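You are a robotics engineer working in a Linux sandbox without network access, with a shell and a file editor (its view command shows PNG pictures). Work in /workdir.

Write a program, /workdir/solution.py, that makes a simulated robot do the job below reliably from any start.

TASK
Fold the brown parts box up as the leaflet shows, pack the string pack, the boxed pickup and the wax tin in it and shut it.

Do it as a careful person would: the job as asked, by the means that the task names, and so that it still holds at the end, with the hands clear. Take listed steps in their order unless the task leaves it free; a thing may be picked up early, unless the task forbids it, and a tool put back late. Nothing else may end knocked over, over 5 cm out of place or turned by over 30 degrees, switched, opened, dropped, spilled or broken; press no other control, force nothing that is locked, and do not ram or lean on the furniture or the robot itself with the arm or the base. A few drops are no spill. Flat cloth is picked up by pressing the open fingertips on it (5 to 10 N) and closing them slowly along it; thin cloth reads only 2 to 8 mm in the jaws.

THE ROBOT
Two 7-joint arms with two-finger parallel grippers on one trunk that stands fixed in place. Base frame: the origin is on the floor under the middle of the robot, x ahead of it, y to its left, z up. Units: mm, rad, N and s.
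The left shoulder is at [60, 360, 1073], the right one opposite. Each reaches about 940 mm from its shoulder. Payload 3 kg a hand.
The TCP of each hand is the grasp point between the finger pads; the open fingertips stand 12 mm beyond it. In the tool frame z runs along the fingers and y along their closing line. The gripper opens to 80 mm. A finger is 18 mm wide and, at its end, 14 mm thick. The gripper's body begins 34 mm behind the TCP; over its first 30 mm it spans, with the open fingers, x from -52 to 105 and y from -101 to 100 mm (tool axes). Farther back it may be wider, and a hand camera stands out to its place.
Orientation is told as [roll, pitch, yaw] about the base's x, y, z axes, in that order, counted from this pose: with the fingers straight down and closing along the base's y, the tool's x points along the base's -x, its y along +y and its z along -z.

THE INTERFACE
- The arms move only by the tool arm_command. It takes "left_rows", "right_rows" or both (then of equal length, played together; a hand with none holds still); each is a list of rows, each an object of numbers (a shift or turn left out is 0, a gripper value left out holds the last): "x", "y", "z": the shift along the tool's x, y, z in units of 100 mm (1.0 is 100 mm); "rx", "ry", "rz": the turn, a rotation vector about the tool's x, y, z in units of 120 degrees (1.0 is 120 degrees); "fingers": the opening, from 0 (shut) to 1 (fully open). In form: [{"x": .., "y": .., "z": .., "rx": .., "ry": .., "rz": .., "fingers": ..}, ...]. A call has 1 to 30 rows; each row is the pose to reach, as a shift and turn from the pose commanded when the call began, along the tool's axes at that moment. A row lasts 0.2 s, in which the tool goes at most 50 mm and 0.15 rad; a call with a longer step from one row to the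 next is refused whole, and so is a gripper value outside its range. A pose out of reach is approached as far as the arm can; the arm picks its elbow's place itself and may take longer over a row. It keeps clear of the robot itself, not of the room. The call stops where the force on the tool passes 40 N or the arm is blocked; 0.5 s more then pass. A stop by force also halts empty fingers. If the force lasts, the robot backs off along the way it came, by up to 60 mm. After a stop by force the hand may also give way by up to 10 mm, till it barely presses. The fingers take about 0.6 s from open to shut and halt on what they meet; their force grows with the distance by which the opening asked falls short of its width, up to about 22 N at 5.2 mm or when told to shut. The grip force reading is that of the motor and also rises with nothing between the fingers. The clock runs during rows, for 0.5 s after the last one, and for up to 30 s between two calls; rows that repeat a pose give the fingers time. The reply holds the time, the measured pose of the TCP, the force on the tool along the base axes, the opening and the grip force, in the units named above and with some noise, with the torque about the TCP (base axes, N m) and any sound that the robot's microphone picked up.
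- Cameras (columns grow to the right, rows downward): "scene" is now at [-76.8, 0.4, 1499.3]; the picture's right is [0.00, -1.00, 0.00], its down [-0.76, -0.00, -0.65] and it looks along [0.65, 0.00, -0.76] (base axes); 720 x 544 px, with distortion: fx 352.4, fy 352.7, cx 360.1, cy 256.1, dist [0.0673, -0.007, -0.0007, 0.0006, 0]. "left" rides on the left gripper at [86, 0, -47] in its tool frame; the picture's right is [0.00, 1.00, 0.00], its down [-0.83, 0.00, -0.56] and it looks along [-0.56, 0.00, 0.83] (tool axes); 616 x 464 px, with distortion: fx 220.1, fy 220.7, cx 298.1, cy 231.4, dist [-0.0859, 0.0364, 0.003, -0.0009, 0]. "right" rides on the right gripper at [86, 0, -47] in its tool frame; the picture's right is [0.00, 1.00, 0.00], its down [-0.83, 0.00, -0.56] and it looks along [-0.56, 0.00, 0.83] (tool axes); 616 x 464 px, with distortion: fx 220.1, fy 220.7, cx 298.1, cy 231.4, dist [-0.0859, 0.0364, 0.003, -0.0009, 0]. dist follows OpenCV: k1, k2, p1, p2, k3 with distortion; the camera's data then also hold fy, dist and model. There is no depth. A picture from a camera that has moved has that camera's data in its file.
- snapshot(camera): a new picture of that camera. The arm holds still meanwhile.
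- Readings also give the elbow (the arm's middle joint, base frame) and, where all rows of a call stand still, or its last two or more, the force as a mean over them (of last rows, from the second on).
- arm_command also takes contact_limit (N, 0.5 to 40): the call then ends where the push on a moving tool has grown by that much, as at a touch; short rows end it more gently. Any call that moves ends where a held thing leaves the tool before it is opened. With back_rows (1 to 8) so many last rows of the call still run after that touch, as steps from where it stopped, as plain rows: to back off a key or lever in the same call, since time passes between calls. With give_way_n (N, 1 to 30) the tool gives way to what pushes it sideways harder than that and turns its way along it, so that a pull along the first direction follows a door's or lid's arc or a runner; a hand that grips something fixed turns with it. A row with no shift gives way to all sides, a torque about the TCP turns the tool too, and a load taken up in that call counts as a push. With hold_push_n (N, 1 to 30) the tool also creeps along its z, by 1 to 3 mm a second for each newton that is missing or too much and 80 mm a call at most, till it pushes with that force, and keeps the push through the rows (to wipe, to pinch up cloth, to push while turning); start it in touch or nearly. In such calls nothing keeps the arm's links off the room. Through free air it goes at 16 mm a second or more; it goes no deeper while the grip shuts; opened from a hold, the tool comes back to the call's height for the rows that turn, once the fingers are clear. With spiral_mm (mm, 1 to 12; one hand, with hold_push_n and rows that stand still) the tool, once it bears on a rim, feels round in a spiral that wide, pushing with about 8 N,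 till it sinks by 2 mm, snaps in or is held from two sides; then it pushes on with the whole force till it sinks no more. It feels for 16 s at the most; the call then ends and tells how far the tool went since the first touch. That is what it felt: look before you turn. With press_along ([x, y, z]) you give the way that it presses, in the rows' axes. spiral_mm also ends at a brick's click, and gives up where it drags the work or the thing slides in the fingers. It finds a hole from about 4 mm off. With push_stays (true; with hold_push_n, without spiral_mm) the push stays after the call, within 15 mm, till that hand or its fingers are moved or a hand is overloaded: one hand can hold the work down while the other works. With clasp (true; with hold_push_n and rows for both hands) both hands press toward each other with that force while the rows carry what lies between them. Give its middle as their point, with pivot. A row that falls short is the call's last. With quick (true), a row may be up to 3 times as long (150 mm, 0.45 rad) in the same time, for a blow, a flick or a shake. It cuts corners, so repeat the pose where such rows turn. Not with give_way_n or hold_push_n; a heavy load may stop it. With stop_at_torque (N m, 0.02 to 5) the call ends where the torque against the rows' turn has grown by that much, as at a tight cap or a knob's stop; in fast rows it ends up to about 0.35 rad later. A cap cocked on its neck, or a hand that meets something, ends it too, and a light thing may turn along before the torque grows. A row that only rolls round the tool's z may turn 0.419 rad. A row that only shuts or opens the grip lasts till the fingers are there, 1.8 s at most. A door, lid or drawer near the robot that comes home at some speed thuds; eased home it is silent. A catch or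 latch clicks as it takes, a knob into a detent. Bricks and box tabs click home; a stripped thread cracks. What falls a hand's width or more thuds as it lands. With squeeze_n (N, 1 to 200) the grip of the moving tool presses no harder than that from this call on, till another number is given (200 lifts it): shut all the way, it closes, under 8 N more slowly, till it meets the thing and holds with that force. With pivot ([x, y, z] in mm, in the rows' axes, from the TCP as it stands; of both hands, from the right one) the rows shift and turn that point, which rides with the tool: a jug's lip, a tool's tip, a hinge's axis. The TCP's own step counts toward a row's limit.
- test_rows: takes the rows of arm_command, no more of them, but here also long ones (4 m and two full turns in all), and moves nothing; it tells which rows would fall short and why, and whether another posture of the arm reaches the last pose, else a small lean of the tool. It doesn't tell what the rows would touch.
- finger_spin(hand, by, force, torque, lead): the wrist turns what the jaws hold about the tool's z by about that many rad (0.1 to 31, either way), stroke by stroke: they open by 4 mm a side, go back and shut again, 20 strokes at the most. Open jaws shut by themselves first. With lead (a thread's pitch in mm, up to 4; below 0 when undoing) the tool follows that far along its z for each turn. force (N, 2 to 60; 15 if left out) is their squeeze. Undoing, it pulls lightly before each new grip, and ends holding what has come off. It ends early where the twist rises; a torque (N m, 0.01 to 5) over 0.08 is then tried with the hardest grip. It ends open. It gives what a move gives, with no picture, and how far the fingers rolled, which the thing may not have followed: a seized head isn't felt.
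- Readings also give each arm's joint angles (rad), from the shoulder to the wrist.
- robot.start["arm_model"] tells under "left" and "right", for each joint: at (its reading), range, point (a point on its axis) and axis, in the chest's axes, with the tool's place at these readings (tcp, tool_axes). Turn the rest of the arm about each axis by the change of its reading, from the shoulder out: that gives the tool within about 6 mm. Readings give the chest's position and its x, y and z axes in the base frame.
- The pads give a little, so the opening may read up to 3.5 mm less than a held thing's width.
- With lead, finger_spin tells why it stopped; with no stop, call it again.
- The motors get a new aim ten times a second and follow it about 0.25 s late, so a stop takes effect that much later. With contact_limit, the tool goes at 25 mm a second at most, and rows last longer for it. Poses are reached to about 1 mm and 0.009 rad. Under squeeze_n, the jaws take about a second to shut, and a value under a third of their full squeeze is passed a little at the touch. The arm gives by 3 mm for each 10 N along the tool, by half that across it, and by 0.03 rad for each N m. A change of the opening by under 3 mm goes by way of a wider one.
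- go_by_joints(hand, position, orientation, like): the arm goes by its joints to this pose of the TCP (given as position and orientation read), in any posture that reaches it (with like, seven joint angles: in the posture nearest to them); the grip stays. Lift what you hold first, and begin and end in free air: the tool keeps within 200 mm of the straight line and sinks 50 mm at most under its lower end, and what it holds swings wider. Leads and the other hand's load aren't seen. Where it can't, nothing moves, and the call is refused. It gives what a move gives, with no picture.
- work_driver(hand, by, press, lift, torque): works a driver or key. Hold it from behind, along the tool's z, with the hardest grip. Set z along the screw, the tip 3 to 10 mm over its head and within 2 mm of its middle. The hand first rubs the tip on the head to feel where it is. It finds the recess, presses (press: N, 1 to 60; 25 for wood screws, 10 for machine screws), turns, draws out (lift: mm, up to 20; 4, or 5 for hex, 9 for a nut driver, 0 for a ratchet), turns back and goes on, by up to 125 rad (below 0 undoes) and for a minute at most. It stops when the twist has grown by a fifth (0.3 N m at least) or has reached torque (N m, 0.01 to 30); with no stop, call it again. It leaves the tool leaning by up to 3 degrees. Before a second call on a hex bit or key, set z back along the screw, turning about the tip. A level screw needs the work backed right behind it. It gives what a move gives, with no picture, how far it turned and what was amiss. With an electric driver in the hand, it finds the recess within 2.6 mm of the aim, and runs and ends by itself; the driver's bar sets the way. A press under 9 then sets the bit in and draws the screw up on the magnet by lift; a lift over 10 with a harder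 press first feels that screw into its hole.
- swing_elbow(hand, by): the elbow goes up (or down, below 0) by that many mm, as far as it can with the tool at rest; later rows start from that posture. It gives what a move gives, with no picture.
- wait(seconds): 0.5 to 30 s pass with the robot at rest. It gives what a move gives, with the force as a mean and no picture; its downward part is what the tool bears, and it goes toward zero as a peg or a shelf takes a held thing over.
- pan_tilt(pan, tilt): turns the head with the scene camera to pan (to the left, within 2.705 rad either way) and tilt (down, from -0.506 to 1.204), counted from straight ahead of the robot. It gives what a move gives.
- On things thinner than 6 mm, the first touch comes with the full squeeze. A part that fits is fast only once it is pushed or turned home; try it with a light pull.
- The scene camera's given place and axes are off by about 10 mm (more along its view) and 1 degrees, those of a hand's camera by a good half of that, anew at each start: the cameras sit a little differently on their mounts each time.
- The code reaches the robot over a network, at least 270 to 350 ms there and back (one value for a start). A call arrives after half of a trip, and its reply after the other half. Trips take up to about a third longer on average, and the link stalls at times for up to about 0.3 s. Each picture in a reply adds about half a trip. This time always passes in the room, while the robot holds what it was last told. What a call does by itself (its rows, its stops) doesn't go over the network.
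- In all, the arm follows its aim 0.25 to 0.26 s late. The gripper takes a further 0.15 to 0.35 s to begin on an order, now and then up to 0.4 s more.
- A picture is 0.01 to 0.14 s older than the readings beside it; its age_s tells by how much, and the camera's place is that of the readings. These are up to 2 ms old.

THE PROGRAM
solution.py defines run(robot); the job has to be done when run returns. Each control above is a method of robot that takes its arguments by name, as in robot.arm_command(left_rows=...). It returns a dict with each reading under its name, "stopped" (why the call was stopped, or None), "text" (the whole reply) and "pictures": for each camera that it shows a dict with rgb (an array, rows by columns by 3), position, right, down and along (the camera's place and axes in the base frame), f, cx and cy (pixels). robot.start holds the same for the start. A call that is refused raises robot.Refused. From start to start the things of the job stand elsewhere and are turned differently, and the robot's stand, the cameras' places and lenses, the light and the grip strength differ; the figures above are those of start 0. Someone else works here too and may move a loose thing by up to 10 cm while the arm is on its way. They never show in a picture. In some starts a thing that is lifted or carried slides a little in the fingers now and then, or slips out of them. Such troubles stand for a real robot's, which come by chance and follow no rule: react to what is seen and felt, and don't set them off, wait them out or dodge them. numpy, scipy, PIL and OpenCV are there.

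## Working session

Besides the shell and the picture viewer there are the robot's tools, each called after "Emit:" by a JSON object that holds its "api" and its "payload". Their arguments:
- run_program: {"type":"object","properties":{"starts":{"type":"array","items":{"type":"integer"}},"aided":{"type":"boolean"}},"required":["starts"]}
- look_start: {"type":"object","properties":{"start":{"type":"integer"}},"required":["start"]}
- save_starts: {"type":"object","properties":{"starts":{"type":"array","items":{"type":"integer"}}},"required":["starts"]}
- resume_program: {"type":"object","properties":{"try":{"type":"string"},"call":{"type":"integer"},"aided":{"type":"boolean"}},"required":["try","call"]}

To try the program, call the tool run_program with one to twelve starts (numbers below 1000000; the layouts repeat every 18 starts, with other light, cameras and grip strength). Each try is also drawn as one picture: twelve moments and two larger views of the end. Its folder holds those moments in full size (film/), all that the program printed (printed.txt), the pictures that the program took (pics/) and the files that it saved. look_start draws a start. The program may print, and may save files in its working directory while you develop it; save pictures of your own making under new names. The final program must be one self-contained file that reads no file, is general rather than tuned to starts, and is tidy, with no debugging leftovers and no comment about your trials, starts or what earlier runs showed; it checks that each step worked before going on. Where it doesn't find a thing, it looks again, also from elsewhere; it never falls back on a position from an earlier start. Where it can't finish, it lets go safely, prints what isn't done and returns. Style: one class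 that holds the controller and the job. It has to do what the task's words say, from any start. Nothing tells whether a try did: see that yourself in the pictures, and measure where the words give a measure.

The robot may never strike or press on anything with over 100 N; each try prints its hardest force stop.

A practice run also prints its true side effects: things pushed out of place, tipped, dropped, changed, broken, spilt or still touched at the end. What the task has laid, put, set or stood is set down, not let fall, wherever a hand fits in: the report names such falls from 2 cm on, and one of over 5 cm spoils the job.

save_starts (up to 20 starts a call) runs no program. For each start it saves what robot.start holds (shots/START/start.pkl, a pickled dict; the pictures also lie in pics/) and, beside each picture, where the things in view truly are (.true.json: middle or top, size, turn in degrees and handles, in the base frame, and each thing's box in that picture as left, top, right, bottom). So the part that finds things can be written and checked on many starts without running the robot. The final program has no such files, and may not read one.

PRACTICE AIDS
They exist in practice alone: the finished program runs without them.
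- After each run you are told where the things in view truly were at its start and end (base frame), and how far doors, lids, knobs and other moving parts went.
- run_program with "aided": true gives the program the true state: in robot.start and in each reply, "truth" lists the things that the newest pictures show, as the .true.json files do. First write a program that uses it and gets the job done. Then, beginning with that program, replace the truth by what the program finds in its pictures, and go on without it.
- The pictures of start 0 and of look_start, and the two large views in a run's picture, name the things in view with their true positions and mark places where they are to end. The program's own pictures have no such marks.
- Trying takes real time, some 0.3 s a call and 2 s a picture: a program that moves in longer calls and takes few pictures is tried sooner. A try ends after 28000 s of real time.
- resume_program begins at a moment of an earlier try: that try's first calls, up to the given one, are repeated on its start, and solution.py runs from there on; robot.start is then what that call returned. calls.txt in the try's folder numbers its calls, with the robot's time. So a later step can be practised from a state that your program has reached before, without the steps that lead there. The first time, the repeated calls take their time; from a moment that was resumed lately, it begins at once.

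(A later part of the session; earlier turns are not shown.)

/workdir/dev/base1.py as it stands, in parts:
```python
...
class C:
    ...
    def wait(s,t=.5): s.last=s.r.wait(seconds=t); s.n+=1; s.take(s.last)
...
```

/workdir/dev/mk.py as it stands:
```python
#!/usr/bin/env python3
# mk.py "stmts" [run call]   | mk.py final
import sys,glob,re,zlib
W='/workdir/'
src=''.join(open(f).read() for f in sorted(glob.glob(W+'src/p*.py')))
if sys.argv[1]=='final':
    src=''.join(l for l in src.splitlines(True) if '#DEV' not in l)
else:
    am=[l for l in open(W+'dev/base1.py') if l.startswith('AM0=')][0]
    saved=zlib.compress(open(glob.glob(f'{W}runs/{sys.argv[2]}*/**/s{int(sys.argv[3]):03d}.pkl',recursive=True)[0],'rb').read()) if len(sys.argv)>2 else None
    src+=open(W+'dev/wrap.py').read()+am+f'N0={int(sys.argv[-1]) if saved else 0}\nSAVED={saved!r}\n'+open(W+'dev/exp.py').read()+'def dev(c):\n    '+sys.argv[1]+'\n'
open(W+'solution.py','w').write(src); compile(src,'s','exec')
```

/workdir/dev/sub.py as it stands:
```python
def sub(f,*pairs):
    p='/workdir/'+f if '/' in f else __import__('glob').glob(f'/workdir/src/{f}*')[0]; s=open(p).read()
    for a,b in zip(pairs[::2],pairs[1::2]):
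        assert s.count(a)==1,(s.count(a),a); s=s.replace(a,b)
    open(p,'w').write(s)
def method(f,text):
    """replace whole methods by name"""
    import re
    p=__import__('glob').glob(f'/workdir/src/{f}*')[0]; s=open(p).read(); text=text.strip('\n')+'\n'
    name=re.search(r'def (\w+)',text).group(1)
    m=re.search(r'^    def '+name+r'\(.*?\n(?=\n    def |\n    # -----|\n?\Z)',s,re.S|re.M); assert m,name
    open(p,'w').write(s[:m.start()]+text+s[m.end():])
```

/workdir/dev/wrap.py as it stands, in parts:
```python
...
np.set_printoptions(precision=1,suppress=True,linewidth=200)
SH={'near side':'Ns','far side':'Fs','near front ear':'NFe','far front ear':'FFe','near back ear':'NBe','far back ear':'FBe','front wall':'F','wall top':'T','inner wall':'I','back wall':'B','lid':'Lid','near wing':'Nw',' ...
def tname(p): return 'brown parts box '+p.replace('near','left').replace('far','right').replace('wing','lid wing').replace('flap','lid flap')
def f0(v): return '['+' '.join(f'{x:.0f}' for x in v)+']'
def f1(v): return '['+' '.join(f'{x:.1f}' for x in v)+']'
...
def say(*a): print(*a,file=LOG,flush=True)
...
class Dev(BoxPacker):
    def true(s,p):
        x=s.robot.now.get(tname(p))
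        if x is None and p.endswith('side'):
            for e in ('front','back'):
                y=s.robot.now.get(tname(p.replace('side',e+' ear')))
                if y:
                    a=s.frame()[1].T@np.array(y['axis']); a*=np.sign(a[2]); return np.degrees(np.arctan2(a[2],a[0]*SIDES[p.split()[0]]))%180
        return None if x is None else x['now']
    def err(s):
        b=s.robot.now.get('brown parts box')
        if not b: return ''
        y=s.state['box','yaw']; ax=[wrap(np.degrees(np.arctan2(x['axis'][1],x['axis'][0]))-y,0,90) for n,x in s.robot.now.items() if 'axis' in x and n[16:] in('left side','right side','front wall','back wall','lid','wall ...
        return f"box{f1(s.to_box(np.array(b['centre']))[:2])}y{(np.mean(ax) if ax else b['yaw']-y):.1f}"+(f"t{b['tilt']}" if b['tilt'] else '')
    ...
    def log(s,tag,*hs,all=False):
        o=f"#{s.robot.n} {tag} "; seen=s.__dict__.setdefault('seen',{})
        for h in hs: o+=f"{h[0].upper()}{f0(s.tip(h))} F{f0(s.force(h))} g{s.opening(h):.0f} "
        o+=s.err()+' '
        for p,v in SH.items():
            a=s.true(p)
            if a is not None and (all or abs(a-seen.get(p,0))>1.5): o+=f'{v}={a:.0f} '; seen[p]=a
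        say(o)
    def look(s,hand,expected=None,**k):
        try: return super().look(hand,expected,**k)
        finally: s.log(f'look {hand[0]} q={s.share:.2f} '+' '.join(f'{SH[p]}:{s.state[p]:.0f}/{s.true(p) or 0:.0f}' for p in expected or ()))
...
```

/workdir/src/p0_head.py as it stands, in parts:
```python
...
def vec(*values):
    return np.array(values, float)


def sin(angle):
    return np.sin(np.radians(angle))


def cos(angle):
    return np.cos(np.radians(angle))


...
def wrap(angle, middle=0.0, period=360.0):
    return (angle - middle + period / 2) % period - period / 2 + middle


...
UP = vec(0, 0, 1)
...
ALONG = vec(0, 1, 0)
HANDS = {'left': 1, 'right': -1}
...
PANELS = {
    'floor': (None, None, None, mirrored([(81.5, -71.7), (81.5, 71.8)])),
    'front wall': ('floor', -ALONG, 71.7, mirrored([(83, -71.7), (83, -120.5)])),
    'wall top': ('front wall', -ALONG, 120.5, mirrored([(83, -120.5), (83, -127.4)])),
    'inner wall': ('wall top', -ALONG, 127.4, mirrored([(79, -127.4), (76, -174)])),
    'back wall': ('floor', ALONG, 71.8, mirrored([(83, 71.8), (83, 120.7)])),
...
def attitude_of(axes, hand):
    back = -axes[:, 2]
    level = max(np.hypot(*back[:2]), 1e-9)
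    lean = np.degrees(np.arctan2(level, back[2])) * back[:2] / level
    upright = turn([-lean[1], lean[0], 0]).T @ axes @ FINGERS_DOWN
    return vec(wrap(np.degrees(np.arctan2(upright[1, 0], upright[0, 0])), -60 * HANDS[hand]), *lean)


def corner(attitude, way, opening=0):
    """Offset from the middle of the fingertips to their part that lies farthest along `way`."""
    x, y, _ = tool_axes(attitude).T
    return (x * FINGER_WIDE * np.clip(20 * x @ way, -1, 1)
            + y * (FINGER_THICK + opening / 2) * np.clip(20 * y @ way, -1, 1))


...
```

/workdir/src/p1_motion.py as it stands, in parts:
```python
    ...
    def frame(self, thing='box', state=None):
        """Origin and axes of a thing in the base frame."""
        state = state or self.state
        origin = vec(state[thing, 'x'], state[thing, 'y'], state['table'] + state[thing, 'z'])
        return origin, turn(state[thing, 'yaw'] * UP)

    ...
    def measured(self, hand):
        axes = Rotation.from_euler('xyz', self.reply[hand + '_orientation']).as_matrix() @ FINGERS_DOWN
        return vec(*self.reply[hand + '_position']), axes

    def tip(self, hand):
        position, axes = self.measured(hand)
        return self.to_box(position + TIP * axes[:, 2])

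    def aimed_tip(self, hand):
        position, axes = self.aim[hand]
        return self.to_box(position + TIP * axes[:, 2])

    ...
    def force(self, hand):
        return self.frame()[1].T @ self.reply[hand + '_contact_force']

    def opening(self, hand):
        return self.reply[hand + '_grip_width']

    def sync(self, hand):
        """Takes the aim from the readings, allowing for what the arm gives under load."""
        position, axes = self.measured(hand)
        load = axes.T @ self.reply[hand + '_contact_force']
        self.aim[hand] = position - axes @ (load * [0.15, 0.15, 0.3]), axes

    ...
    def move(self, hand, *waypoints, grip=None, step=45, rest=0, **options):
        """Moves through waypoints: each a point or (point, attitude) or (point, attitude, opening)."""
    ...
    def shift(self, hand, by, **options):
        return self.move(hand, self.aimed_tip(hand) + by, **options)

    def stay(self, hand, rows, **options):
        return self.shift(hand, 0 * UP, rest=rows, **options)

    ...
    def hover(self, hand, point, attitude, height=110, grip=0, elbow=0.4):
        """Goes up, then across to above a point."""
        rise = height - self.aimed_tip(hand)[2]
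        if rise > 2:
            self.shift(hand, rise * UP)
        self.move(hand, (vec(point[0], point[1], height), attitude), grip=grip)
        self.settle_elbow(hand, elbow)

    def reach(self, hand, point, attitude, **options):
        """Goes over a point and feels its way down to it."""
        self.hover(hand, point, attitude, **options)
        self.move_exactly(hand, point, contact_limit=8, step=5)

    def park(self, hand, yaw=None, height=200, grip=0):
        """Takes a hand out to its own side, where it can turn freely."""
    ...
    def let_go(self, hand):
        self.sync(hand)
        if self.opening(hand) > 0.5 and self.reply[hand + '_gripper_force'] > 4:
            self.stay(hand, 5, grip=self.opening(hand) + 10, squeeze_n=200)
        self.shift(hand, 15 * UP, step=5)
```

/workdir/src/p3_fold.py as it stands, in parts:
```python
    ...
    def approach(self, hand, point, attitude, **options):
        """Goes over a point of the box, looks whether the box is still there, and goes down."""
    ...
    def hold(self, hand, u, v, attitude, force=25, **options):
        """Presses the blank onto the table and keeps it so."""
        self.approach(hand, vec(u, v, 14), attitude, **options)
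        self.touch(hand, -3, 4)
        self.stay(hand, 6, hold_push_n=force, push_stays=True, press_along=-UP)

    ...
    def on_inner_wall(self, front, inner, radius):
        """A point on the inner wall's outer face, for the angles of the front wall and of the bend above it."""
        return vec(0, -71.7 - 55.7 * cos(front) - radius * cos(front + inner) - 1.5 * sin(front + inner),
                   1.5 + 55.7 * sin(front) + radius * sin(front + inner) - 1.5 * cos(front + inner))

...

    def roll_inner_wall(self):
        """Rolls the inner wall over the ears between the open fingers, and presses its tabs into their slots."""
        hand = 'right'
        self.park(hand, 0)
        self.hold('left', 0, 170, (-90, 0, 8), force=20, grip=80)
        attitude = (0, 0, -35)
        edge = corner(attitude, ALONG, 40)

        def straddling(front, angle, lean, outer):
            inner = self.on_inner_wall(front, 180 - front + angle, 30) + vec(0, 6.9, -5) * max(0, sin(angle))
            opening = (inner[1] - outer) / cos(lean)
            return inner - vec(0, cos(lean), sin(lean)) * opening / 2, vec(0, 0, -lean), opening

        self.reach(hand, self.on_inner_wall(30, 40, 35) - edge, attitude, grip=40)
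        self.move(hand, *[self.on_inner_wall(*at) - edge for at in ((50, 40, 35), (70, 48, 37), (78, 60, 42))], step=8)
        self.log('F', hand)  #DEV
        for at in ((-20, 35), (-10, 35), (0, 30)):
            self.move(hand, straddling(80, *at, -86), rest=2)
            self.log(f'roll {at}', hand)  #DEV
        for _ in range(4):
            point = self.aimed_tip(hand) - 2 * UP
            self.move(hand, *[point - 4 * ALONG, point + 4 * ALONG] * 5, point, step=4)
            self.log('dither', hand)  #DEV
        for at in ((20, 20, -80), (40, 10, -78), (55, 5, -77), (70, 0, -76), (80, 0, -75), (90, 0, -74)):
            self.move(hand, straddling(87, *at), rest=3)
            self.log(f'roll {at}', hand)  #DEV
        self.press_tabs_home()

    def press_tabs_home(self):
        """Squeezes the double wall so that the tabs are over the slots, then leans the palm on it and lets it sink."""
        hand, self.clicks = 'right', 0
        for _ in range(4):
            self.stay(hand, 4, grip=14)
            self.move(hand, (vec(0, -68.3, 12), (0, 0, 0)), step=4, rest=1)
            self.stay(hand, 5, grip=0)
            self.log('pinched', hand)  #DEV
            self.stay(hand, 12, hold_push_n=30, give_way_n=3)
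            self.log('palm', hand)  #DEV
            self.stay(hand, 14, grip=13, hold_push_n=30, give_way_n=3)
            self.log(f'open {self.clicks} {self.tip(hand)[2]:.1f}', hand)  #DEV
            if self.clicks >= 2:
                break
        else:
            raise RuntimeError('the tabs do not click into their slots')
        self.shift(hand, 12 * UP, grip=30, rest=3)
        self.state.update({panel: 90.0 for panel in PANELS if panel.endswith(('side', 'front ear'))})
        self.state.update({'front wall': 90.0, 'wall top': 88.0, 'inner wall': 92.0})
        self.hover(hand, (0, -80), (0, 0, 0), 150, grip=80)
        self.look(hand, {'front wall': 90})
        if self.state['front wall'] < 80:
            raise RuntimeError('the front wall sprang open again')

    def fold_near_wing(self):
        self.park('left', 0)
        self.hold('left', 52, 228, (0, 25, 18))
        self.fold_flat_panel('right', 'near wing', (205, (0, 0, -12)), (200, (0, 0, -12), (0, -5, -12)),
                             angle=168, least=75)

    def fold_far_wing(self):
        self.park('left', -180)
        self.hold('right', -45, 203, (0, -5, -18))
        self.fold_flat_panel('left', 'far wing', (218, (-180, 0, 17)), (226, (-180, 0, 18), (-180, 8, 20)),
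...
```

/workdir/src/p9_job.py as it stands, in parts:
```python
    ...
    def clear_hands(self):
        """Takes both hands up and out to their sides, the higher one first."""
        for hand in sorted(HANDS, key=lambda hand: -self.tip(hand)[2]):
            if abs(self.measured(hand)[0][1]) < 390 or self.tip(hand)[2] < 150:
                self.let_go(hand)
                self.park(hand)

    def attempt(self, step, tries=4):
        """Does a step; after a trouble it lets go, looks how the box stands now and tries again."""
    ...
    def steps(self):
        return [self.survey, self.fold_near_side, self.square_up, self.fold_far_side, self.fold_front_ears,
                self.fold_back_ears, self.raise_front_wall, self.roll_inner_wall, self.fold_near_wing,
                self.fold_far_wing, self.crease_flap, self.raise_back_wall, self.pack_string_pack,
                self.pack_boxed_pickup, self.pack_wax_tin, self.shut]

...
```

```bash
cd /workdir; sed -n 140,310p src/p2_vision.py; ls runs/046_start9/pics | tail -8
```

```text
            x, outside, back = np.abs(x), np.abs(y) - opening / 2, TIP - z
            fingers = (x < 15) & (outside > -4) & (outside < 18 + 0.35 * back) & (back > -4) & (back < 50)
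            body = (x < 38) & (np.abs(y) < 105) & (back > 42) & (back < 250)
            blocked |= (fingers | body).any(1)
        return blocked

    def edges(self, thing, view, span):
        """Pairs points on a thing's expected outline with where its colour ends, up to span pixels away."""
        eye, axes = self.camera(view, self.state)
        solids = self.solids(thing, self.state)
        corners = np.concatenate(solids)
        flat = self.on_table(eye, corners, self.state)
        ends, parts, hulls, first = [], [], [], 0
        for solid in solids:
            shadow = flat[first:first + len(solid), :2].astype(np.float32)
            hull = first + cv2.convexHull(shadow, returnPoints=False)[:, 0]
            hulls.append(np.c_[hull, np.roll(hull, -1)])
            first += len(solid)
            for pair in hulls[-1]:
                count = int(min(np.linalg.norm(flat[pair[0]] - flat[pair[1]]) / 4, 60))
                ends += [pair] * count
                parts += list((np.arange(count) + 0.5) / max(count, 1))

        def outward(pairs):
            normal = np.cross(flat[pairs[:, 1]] - flat[pairs[:, 0]], UP)
            return normal / np.maximum(np.linalg.norm(normal, axis=1, keepdims=True), 1e-9)

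        ends, parts = np.array(ends), np.array(parts)[:, None]
        points, normals = flat[ends[:, 0]] * (1 - parts) + flat[ends[:, 1]] * parts, outward(ends)
        at, beside, onward = (self.pixels(view, points + d) for d in (0, normals, np.cross(UP, normals)))
        (ax, ay), (bx, by) = (beside - at).T, (onward - at).T
        scale = np.maximum(np.abs(ax * by - ay * bx) / np.maximum(np.hypot(bx, by), 1e-6), 0.05)
        keep = ~self.hidden(view, corners[ends[:, 0]] * (1 - parts) + corners[ends[:, 1]] * parts)
        for gap in (0.2, 1.5, 3):
            probes = points + normals * gap / scale[:, None]
            for hull in hulls:
                keep &= (((probes[:, None] - flat[hull[:, 0]]) * outward(hull)).sum(-1) > 0).any(1)
        offsets = np.arange(-span - 2.75, span + 3, 0.5)
        lines = points[:, None] + (normals / scale[:, None])[:, None] * offsets[:, None]
        profile = self.sample(view, self.likeness(view, thing), lines)
        keep &= np.isfinite(profile).all(1)
        sums = np.lib.stride_tricks.sliding_window_view(np.nan_to_num(profile), 6, axis=1).sum(-1)
        within, beyond = sums[:, :-6], sums[:, 6:]
        middles = offsets[6:-5] - 0.25
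        pick = np.arange(len(points)), np.argmax(within - beyond - 0.05 * np.abs(middles), 1)
        found = keep & ((within - beyond)[pick] > 3.5)
        offset = middles[pick[1]] + ((within + beyond)[pick] - 6) / 2
        rays = (points + normals * (offset / scale)[:, None] - eye) @ axes
        return dict(view=view, ends=ends[found], parts=parts[found], rays=rays[found],
                    normals=(normals * scale[:, None])[found], expected=keep.sum())

    def misfit(self, thing, matches, state):
        """Distances in pixels between matched outline points and the edges that were seen."""
        corners = np.concatenate(self.solids(thing, state))
        errors = []
        for match in matches:
            eye, axes = self.camera(match['view'], state)
            ends = self.on_table(eye, corners, state)[match['ends']]
            model = ends[:, 0] * (1 - match['parts']) + ends[:, 1] * match['parts']
            seen = self.on_table(eye, eye + match['rays'] @ axes.T, state)
            errors.append(((seen - model) * match['normals']).sum(1) - state['edge bias'])
        return np.concatenate(errors)

    def fit(self, thing, views, freedom, spans=(9, 6, 4, 3)):
        """Adjusts a thing's place, and the values in {key: spread}, till its outline lies on the edges seen.

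        Returns the share of the outline that was found in its place.
        """
        freedom = {(thing, 'x'): 15, (thing, 'y'): 15, (thing, 'yaw'): 6, 'edge bias': 0.3, **freedom}
        keys, spread = list(freedom), vec(*freedom.values())
        self.state['edge bias'] = 0.0
        prior, change = vec(*[self.state[key] for key in keys]), np.zeros(len(keys))
        for span in spans:
            matches = [self.edges(thing, view, span) for view in views]
            error = self.misfit(thing, matches, self.state)
            if len(error) < 10:
                return 0.0
            slopes = np.transpose([self.misfit(thing, matches, {**self.state, key: self.state[key] + size / 100})
                                   - error for key, size in freedom.items()]) * 100
            for tolerance in (span / 2, span / 3, span / 5):
                weight = 0.5 / (1 + (error / tolerance) ** 2) ** 2
                step = -np.linalg.solve((slopes.T * weight) @ slopes + np.eye(len(keys)),
                                        (slopes.T * weight) @ error + change)
                change, error = change + step, error + slopes @ step
            self.state.update(zip(keys, prior + spread * change))
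        return (np.abs(error) < 1.5).sum() / sum(match['expected'] for match in matches)

    def look(self, hand, expected=None):
        """Finds the box anew with a hand's camera and measures the creases in {panel: expected angle}."""
        view = self.picture(hand)
        before = {**self.state, **(expected or {})}
        results = []
        for moved in (False, True):
            self.state = dict(before)
            if moved:
                self.search('box', view, self.frame()[0], 150, before['box', 'yaw'] + np.arange(-48, 49, 3))
            self.scan(view, expected or ())
            freedom = {panel: 2 for panel in PANELS if self.state[panel] > 5}
            results.append((self.fit('box', [view], {**freedom, **dict.fromkeys(expected or (), 8)}), self.state))
            if results[-1][0] > 0.65:
                break
        share, self.state = max(results, key=lambda result: result[0])
        if share < 0.4:
            self.state = before
            raise RuntimeError('the box is not seen where it should be')
        return view

    def inspect_box(self):
        """Measures every crease from high above."""
        self.hover('left', (-60, 50), (0, 0, 0), 320, grip=80)
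        self.stay('left', 1)
        if self.state['back wall'] < 60:
            self.look('left', {panel: self.state[panel] for panel in PANELS if not panel.endswith(('floor', 'tab'))})
        self.park('left')

    def find_blank(self):
        for pan in (0, 0.4, -0.4):
            self.reply = self.robot.pan_tilt(pan=pan, tilt=0.86)
            self.reply = self.robot.wait(seconds=0.5)
            view = self.picture('scene')
            self.search('box', view, vec(560, 0), 450, np.arange(-180, 180, 4))
            if self.fit('box', [view], {}) > 0.4:
                return view
        raise RuntimeError('the flat blank is not in sight')

    def view_from(self, hand, spot, height, yaw=0, lean=0):
        """A picture from above a base-frame spot, or from as near to it as the arm gets."""
        tool = tool_axes((yaw, lean * cos(yaw), lean * sin(yaw)))
        shoulder = vec(*self.arms[hand]['point'][0][:2], self.state['table'] + height)
        spot = vec(*spot[:2], shoulder[2])
        for _ in range(15):
            if self.inverse(hand, spot, tool)[1]:
                break
            spot += 0.04 * (shoulder - spot) * np.sign(np.linalg.norm(spot - shoulder) - 500)
        self.hover(hand, self.to_box(spot), attitude_of(self.frame()[1].T @ tool, hand), height, grip=80)
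        self.stay(hand, 1)
        return self.picture(hand)

    def survey(self):
        """Finds the flat blank, and from it the table's height and how the cameras sit on their mounts."""
        for hand in HANDS:
            self.park(hand, 0, grip=80)
        self.find_blank()
        views = []
        for hand, side in HANDS.items():
            for offset, height, yaw, lean in (((20, 60 * side), 280, 0, 22), ((0, 50 * side), 170, -85 * side, 0),
                                              ((0, 0), 110, -150 * side, 0), ((-30, 0), 80, 0, 0)):
                origin, axes = self.frame()
                views.append(self.view_from(hand, origin + axes @ (50 * ALONG) + vec(*offset, 0), height, yaw, lean))
                if lean:
                    self.search('box', views[-1], origin, 150, self.state['box', 'yaw'] + np.arange(-48, 49, 2))
            if hand == 'left':
                self.move(hand, (vec(0, 30, 25), (0, -6, 0)))
                self.state['table'] += (self.touch(hand, -20) + corner((0, -6, 0), -UP))[2] - CARD
                self.let_go(hand)
            self.park(hand, 0)
        mounts = {(hand, i): spread for hand in HANDS for i, spread in enumerate((5, 5, 12, 0.7, 0.7, 0.7))}
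        self.fit('box', views, mounts, spans=(18, 14, 10, 6, 4, 3))
        shares = [self.fit('box', [view], FIXED, spans=(3,)) for view in views]
        self.log(f'survey {np.round(shares, 2).tolist()} {self.state["table"]:.2f}')  #DEV
        if min(shares) < 0.45:
            self.state.update(dict.fromkeys(mounts, 0.0))
            raise RuntimeError('the pictures of the blank do not agree')
        head = {('scene', i): spread for i, spread in enumerate((10, 10, 25, 1, 1, 1))}
        self.fit('box', [self.picture('scene')], {**FIXED, **head}, spans=(16, 12, 8, 5, 3))

288_right.json
288_right.png
298_right.json
298_right.png
305_right.json
305_right.png
318_left.json
318_left.png
```

```bash
cd /workdir; cat > dev/exp.py <<'EOF'
def go(c,a=None,b=None):
    S=c.steps(); N=[s.__name__ for s in S]
    for s in S[N.index(a) if a else 0:N.index(b)+1 if b else None]:
        if not c.attempt(s): print('FAILED',s.__name__); c.clear_hands(); break
def truebox(c,du=0,dv=0):
    c.reply=c.robot.wait(seconds=.5); b=c.robot.now['brown parts box']
    ax=[wrap(np.degrees(np.arctan2(x['axis'][1],x['axis'][0])),b['yaw'],90) for n,x in c.robot.now.items() if 'axis' in x and n[16:] in('left side','right side','front wall','back wall','lid','wall top','inner wall','lid flap')]
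    c.state.update({('box','x'):b['centre'][0]+du,('box','y'):b['centre'][1]+dv,('box','yaw'):np.mean(ax)})
    for h in HANDS: c.sync(h)
def fine(c,tag,h='right'):
    F,T,I=[c.true(p) or 0 for p in ('front wall','wall top','inner wall')]
    v=-71.7-48.8*cos(F)-6.9*cos(F+T)-49.6*cos(F+T+I); z=1.5+48.8*sin(F)+6.9*sin(F+T)+49.6*sin(F+T+I)
    say(f"#{c.robot.n} {tag} {f1(c.tip(h))} F{f0(c.force(h))} g{c.opening(h):.1f}/{c.reply[h+'_gripper_force']:.0f} F{F:.1f} T{T:.1f} I{I:.1f} tab {v:.1f} {z:.1f} k{c.clicks} att{f1(attitude_of(c.frame()[1].T@c.measured(h)[1],h))} {c.err()}")
def expA(c):
    h='right'; truebox(c); fine(c,'start')
    c.shift('left',40*UP); fine(c,'left off')
    for n in (4,7,10,15,200):
        c.stay(h,6,grip=0,squeeze_n=n); fine(c,f'sq{n}')
        if c.clicks: return
    for n in (12,8,6,5,4,3,2,1):
        c.stay(h,6,grip=0,squeeze_n=n); fine(c,f'sq{n}')
        if c.clicks: return
EOF
dev/mk.py "expA(c)" && echo built
```

```text
built
```

Emit:
{"api": "resume_program", "payload": {"try": "046_start9", "call": 298, "aided": true}}

```text
start 9: the program ran to its end; ended at 654 s after 9 calls; force stops 0; side effects: order front is still touched; order inner is still touched; order roll is still touched; picture: runs/047_start9/film.png
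truly, at the start (base frame, mm): brown parts box middle [648.0, -5.0, 741.0], turned -6.0 degrees; string pack middle [860.0, 61.0, 748.0], turned -9.0 degrees; brown parts box inside top [648.0, -3.0, 743.0], turned -6.0 degrees; boxed pickup middle [864.0, -65.0, 750.0], turned -66.0 degrees; wax tin middle [746.0, -253.0, 749.0], turned -30.0 degrees; brown parts box lid middle [669.0, 181.0, 741.0], turned to -0.0 degrees (shut 90.0, open 0.0); brown parts box left lid wing middle [575.0, 195.0, 741.0], turned to 0.0 degrees (shut 90.0, open 0.0); brown parts box lid flap middle [679.0, 267.0, 741.0], turned to 0.0 degrees (shut 90.0, open 0.0); brown parts box back wall middle [659.0, 91.0, 741.0], turned to -0.0 degrees (shut 90.0, open 0.0); brown parts box left back ear middle [553.0, 102.0, 741.0], turned to 0.0 degrees (shut 90.0, open 0.0); brown parts box right lid wing middle [764.0, 174.0, 741.0], turned to 0.0 degrees (shut 90.0, open 0.0); brown parts box right back ear middle [764.0, 79.0, 741.0], turned to 0.0 degrees (shut 90.0, open 0.0); brown parts box inner wall middle [631.0, -155.0, 741.0], turned to 0.0 degrees (shut 90.0, open 0.0); brown parts box left front ear middle [532.0, -90.0, 741.0], turned to -0.0 degrees (shut 90.0, open 0.0); brown parts box left side middle [542.0, 7.0, 741.0], turned to -0.0 degrees (shut 90.0, open 0.0); brown parts box wall top middle [634.0, -128.0, 741.0], turned to -0.0 degrees (shut 90.0, open 0.0)
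truly, at the end (base frame, mm): brown parts box middle [590.0, 29.0, 742.0], turned 6.0 degrees; string pack middle [860.0, 61.0, 748.0], turned -9.0 degrees; brown parts box inside top [590.0, 30.0, 743.0], turned 6.0 degrees; boxed pickup middle [864.0, -65.0, 750.0], turned -66.0 degrees; wax tin middle [746.0, -253.0, 749.0], turned -30.0 degrees; brown parts box front wall middle [598.0, -43.0, 766.0], turned to 89.6 degrees (shut 90.0, open 0.0); brown parts box inner wall middle [597.0, -36.0, 767.0], turned to 99.1 degrees (shut 90.0, open 0.0); brown parts box wall top middle [598.0, -40.0, 791.0], turned to 81.4 degrees (shut 90.0, open 0.0); brown parts box lid middle [569.0, 215.0, 742.0], turned to -0.2 degrees (shut 90.0, open 0.0); brown parts box left front ear middle [545.0, -46.0, 767.0], turned to 89.6 degrees (shut 90.0, open 0.0); brown parts box right front ear middle [650.0, -34.0, 767.0], turned to 89.6 degrees (shut 90.0, open 0.0); brown parts box back wall middle [579.0, 124.0, 742.0], turned to -0.5 degrees (shut 90.0, open 0.0); brown parts box left lid wing middle [473.0, 207.0, 742.0], turned to 0.2 degrees (shut 90.0, open 0.0); brown parts box left side middle [508.0, 19.0, 767.0], turned to 88.8 degrees (shut 90.0, open 0.0); brown parts box right side middle [671.0, 38.0, 767.0], turned to 88.8 degrees (shut 90.0, open 0.0); brown parts box right lid wing middle [663.0, 228.0, 742.0], turned to 0.1 degrees (shut 90.0, open 0.0)
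truly, parts that move: brown parts box lid turns from 90 (shut) to 0 (open) degrees: -0 at the start, -0.3 to 0.9 on the way, -0.2 at the end; brown parts box left lid wing turns from 90 (shut) to 0 (open) degrees: 0 at the start, 0 to 0.2 on the way, 0.2 at the end; brown parts box lid flap turns from 90 (shut) to 0 (open) degrees: 0 at the start, 0 to 0.1 on the way, 0.1 at the end; brown parts box back wall turns from 90 (shut) to 0 (open) degrees: -0 at the start, -1.2 to 2 on the way, -0.5 at the end; brown parts box left back ear turns from 90 (shut) to 0 (open) degrees: 0 at the start, -7.2 to 162 on the way, 92.7 at the end; brown parts box right lid wing turns from 90 (shut) to 0 (open) degrees: 0 at the start, 0 to 0.1 on the way, 0.1 at the end; brown parts box right back ear turns from 90 (shut) to 0 (open) degrees: 0 at the start, -12.8 to 165.9 on the way, 92.3 at the end; brown parts box inner wall turns from 90 (shut) to 0 (open) degrees: 0 at the start, 0 to 122.7 on the way, 99.1 at the end
```

```bash
cd /workdir; cat $(ls -d runs/* | tail -1)/log.txt | cut -c1-220
```

```text
#1 start [-0.4 -67.3 7.2] F[-2 -0 31] g13.1/1 F90.5 T68.9 I107.2 tab -61.9 3.2 k0 att[0.3 -0.6 -0.3] box[0.0 0.0]y0.0
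#2 left off [-0.3 -67.3 7.2] F[-3 0 31] g13.1/1 F90.4 T69.0 I107.0 tab -61.8 3.2 k0 att[0.3 -0.6 -0.4] box[0.0 0.0]y0.0
#3 sq4 [-0.1 -67.8 7.1] F[-4 -2 30] g10.5/4 F89.8 T69.6 I108.7 tab -63.8 3.2 k0 att[0.3 -0.5 -0.3] box[0.0 0.0]y0.0
#4 sq7 [0.0 -67.7 7.1] F[-6 -2 32] g10.5/4 F89.8 T69.6 I108.7 tab -63.8 3.2 k0 att[0.3 -0.5 -0.3] box[0.0 0.0]y0.0
#5 sq10 [0.1 -67.8 7.1] F[-3 -2 33] g10.4/8 F89.8 T69.6 I108.8 tab -63.9 3.2 k0 att[0.2 -0.6 -0.2] box[1.0 -0.1]y0.0
#6 sq15 [0.1 -67.8 7.1] F[-0 -1 29] g9.9/13 F89.9 T69.5 I109.0 tab -63.9 3.1 k0 att[0.2 -0.5 -0.2] box[1.0 -0.1]y0.0
#7 sq200 [0.3 -68.0 6.9] F[-3 -1 29] g9.0/44 F90.1 T72.7 I107.5 tab -65.3 2.7 k0 att[0.1 -0.6 -0.0] box[1.1 0.9]y0.0
#8 sq12 [0.3 -68.2 6.9] F[-2 -2 30] g9.3/15 F90.0 T75.7 I104.6 tab -65.3 2.4 k0 att[0.2 -0.4 -0.3] box[1.1 0.9]y0.0t1
   !#9 heard: click, click
#9 sq8 [0.6 -68.1 6.0] F[2 0 25] g9.4/9 F89.6 T81.3 I99.1 tab -65.2 1.8 k2 att[0.1 -0.6 -0.1] box[1.1 0.9]y0.0
```

```bash
cd /workdir; cat > /tmp/e.py <<'EOF'
from sub import *
method('p3','''
    def roll_inner_wall(self):
        """Rolls the inner wall over the ears between the open fingers."""
        hand = 'right'
        self.hold('left', 0, 170, (-90, 0, 8), force=17, grip=80)
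        attitude = (0, 0, -35)
        edge = corner(attitude, ALONG, 40)

        def straddling(front, angle, lean, outer):
            inner = self.on_inner_wall(front, 180 - front + angle, 30) + vec(0, 6.9, -5) * max(0, sin(angle))
            opening = (inner[1] - outer) / cos(lean)
            return inner - vec(0, cos(lean), sin(lean)) * opening / 2, vec(0, 0, -lean), opening

        self.reach(hand, self.on_inner_wall(30, 40, 35) - edge, attitude, grip=40)
        self.move(hand, *[self.on_inner_wall(*at) - edge for at in ((50, 40, 35), (70, 48, 37), (78, 60, 42))], step=8)
        self.log('F', hand)  #DEV
        for at in ((-20, 35), (-10, 35), (0, 30)):
            self.move(hand, straddling(80, *at, -86)[:2], rest=2)
            self.log(f'roll {at}', hand)  #DEV
        for _ in range(4):
            point = self.aimed_tip(hand) - 2 * UP
            self.move(hand, *[point - 4 * ALONG, point + 4 * ALONG] * 5, point, step=4)
            self.log('dither', hand)  #DEV
        self.let_go('left')
        for at in ((20, 20, -80), (40, 10, -78), (55, 5, -77), (70, 0, -76), (80, 0, -75), (90, 0, -74)):
            self.move(hand, straddling(87, *at), rest=3)
            self.log(f'roll {at}', hand)  #DEV
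''')
method('p3','''
    def press_tabs_home(self):
        """Leans the palm on the double wall, squeezes the tabs over their slots and eases the grip so that they sink."""
        hand = 'right'
        for _ in range(3):
            self.stay(hand, 4, grip=14)
            self.move(hand, vec(*self.aimed_tip(hand)[:2], 12), step=4)
            self.stay(hand, 12, hold_push_n=27)
            fine(self, 'palm')  #DEV
            for squeeze in (200, 12, 8, 5, 3):
                self.stay(hand, 6, grip=0, squeeze_n=squeeze)
                fine(self, f'squeeze {squeeze}')  #DEV
            self.stay(hand, 5, grip=14, squeeze_n=200)
            self.stay(hand, 10, hold_push_n=28)
            fine(self, 'open')  #DEV
            if self.clicks >= 2:
                break
        self.shift(hand, 12 * UP, grip=30, rest=3)

    def lock_front_wall(self):
        self.park('right', 0)
        if self.state['front wall'] < 80:
            self.roll_inner_wall()
        else:
            self.approach('right', vec(0, -68.3, 22), (0, 0, 0), grip=30)
        self.press_tabs_home()
        self.state.update({panel: 90.0 for panel in PANELS if panel.endswith(('side', 'front ear'))})
        self.state.update({'wall top': 88.0, 'inner wall': 92.0})
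        self.hover('right', (0, -80), (0, 0, 0), 150, grip=80)
        self.look('right', {'front wall': 90})
        if self.state['front wall'] < 80 or self.clicks < 2:
            raise RuntimeError('the tabs are not in their slots')
''')
sub('p9','self.roll_inner_wall,','self.lock_front_wall,')
EOF
dev/py /tmp/e.py && python3 - <<'EOF'
import numpy as np
sin=lambda a:np.sin(np.radians(a)); cos=lambda a:np.cos(np.radians(a))
def oi(f,i,r): return np.array([-71.7-55.7*cos(f)-r*cos(f+i)-1.5*sin(f+i),1.5+55.7*sin(f)+r*sin(f+i)-1.5*cos(f+i)])
for f,a,l,o in ((80,-20,35,-86),(80,-10,35,-86),(80,0,30,-86),(87,20,20,-80),(87,40,10,-78),(87,55,5,-77),(87,70,0,-76),(87,80,0,-75),(87,90,0,-74)):
    p=oi(f,180-f+a,30)+np.array([6.9,-5])*max(0,sin(a)); print(a,p.round(1),round((p[0]-o)/cos(l),1))
EOF
```

```text
-20 [-53.7  68. ] 39.4
-10 [-52.1  63. ] 41.4
0 [-51.4  57.9] 40.0
20 [-43.6  46.6] 38.8
40 [-46.2  35.8] 32.3
55 [-50.5  29.3] 26.6
70 [-56.5  24.7] 19.5
80 [-61.1  22.9] 13.9
90 [-66.2  22.1] 7.8
```

```bash
cd /workdir; dev/mk.py "go(c)" && echo built
```

```text
built
```

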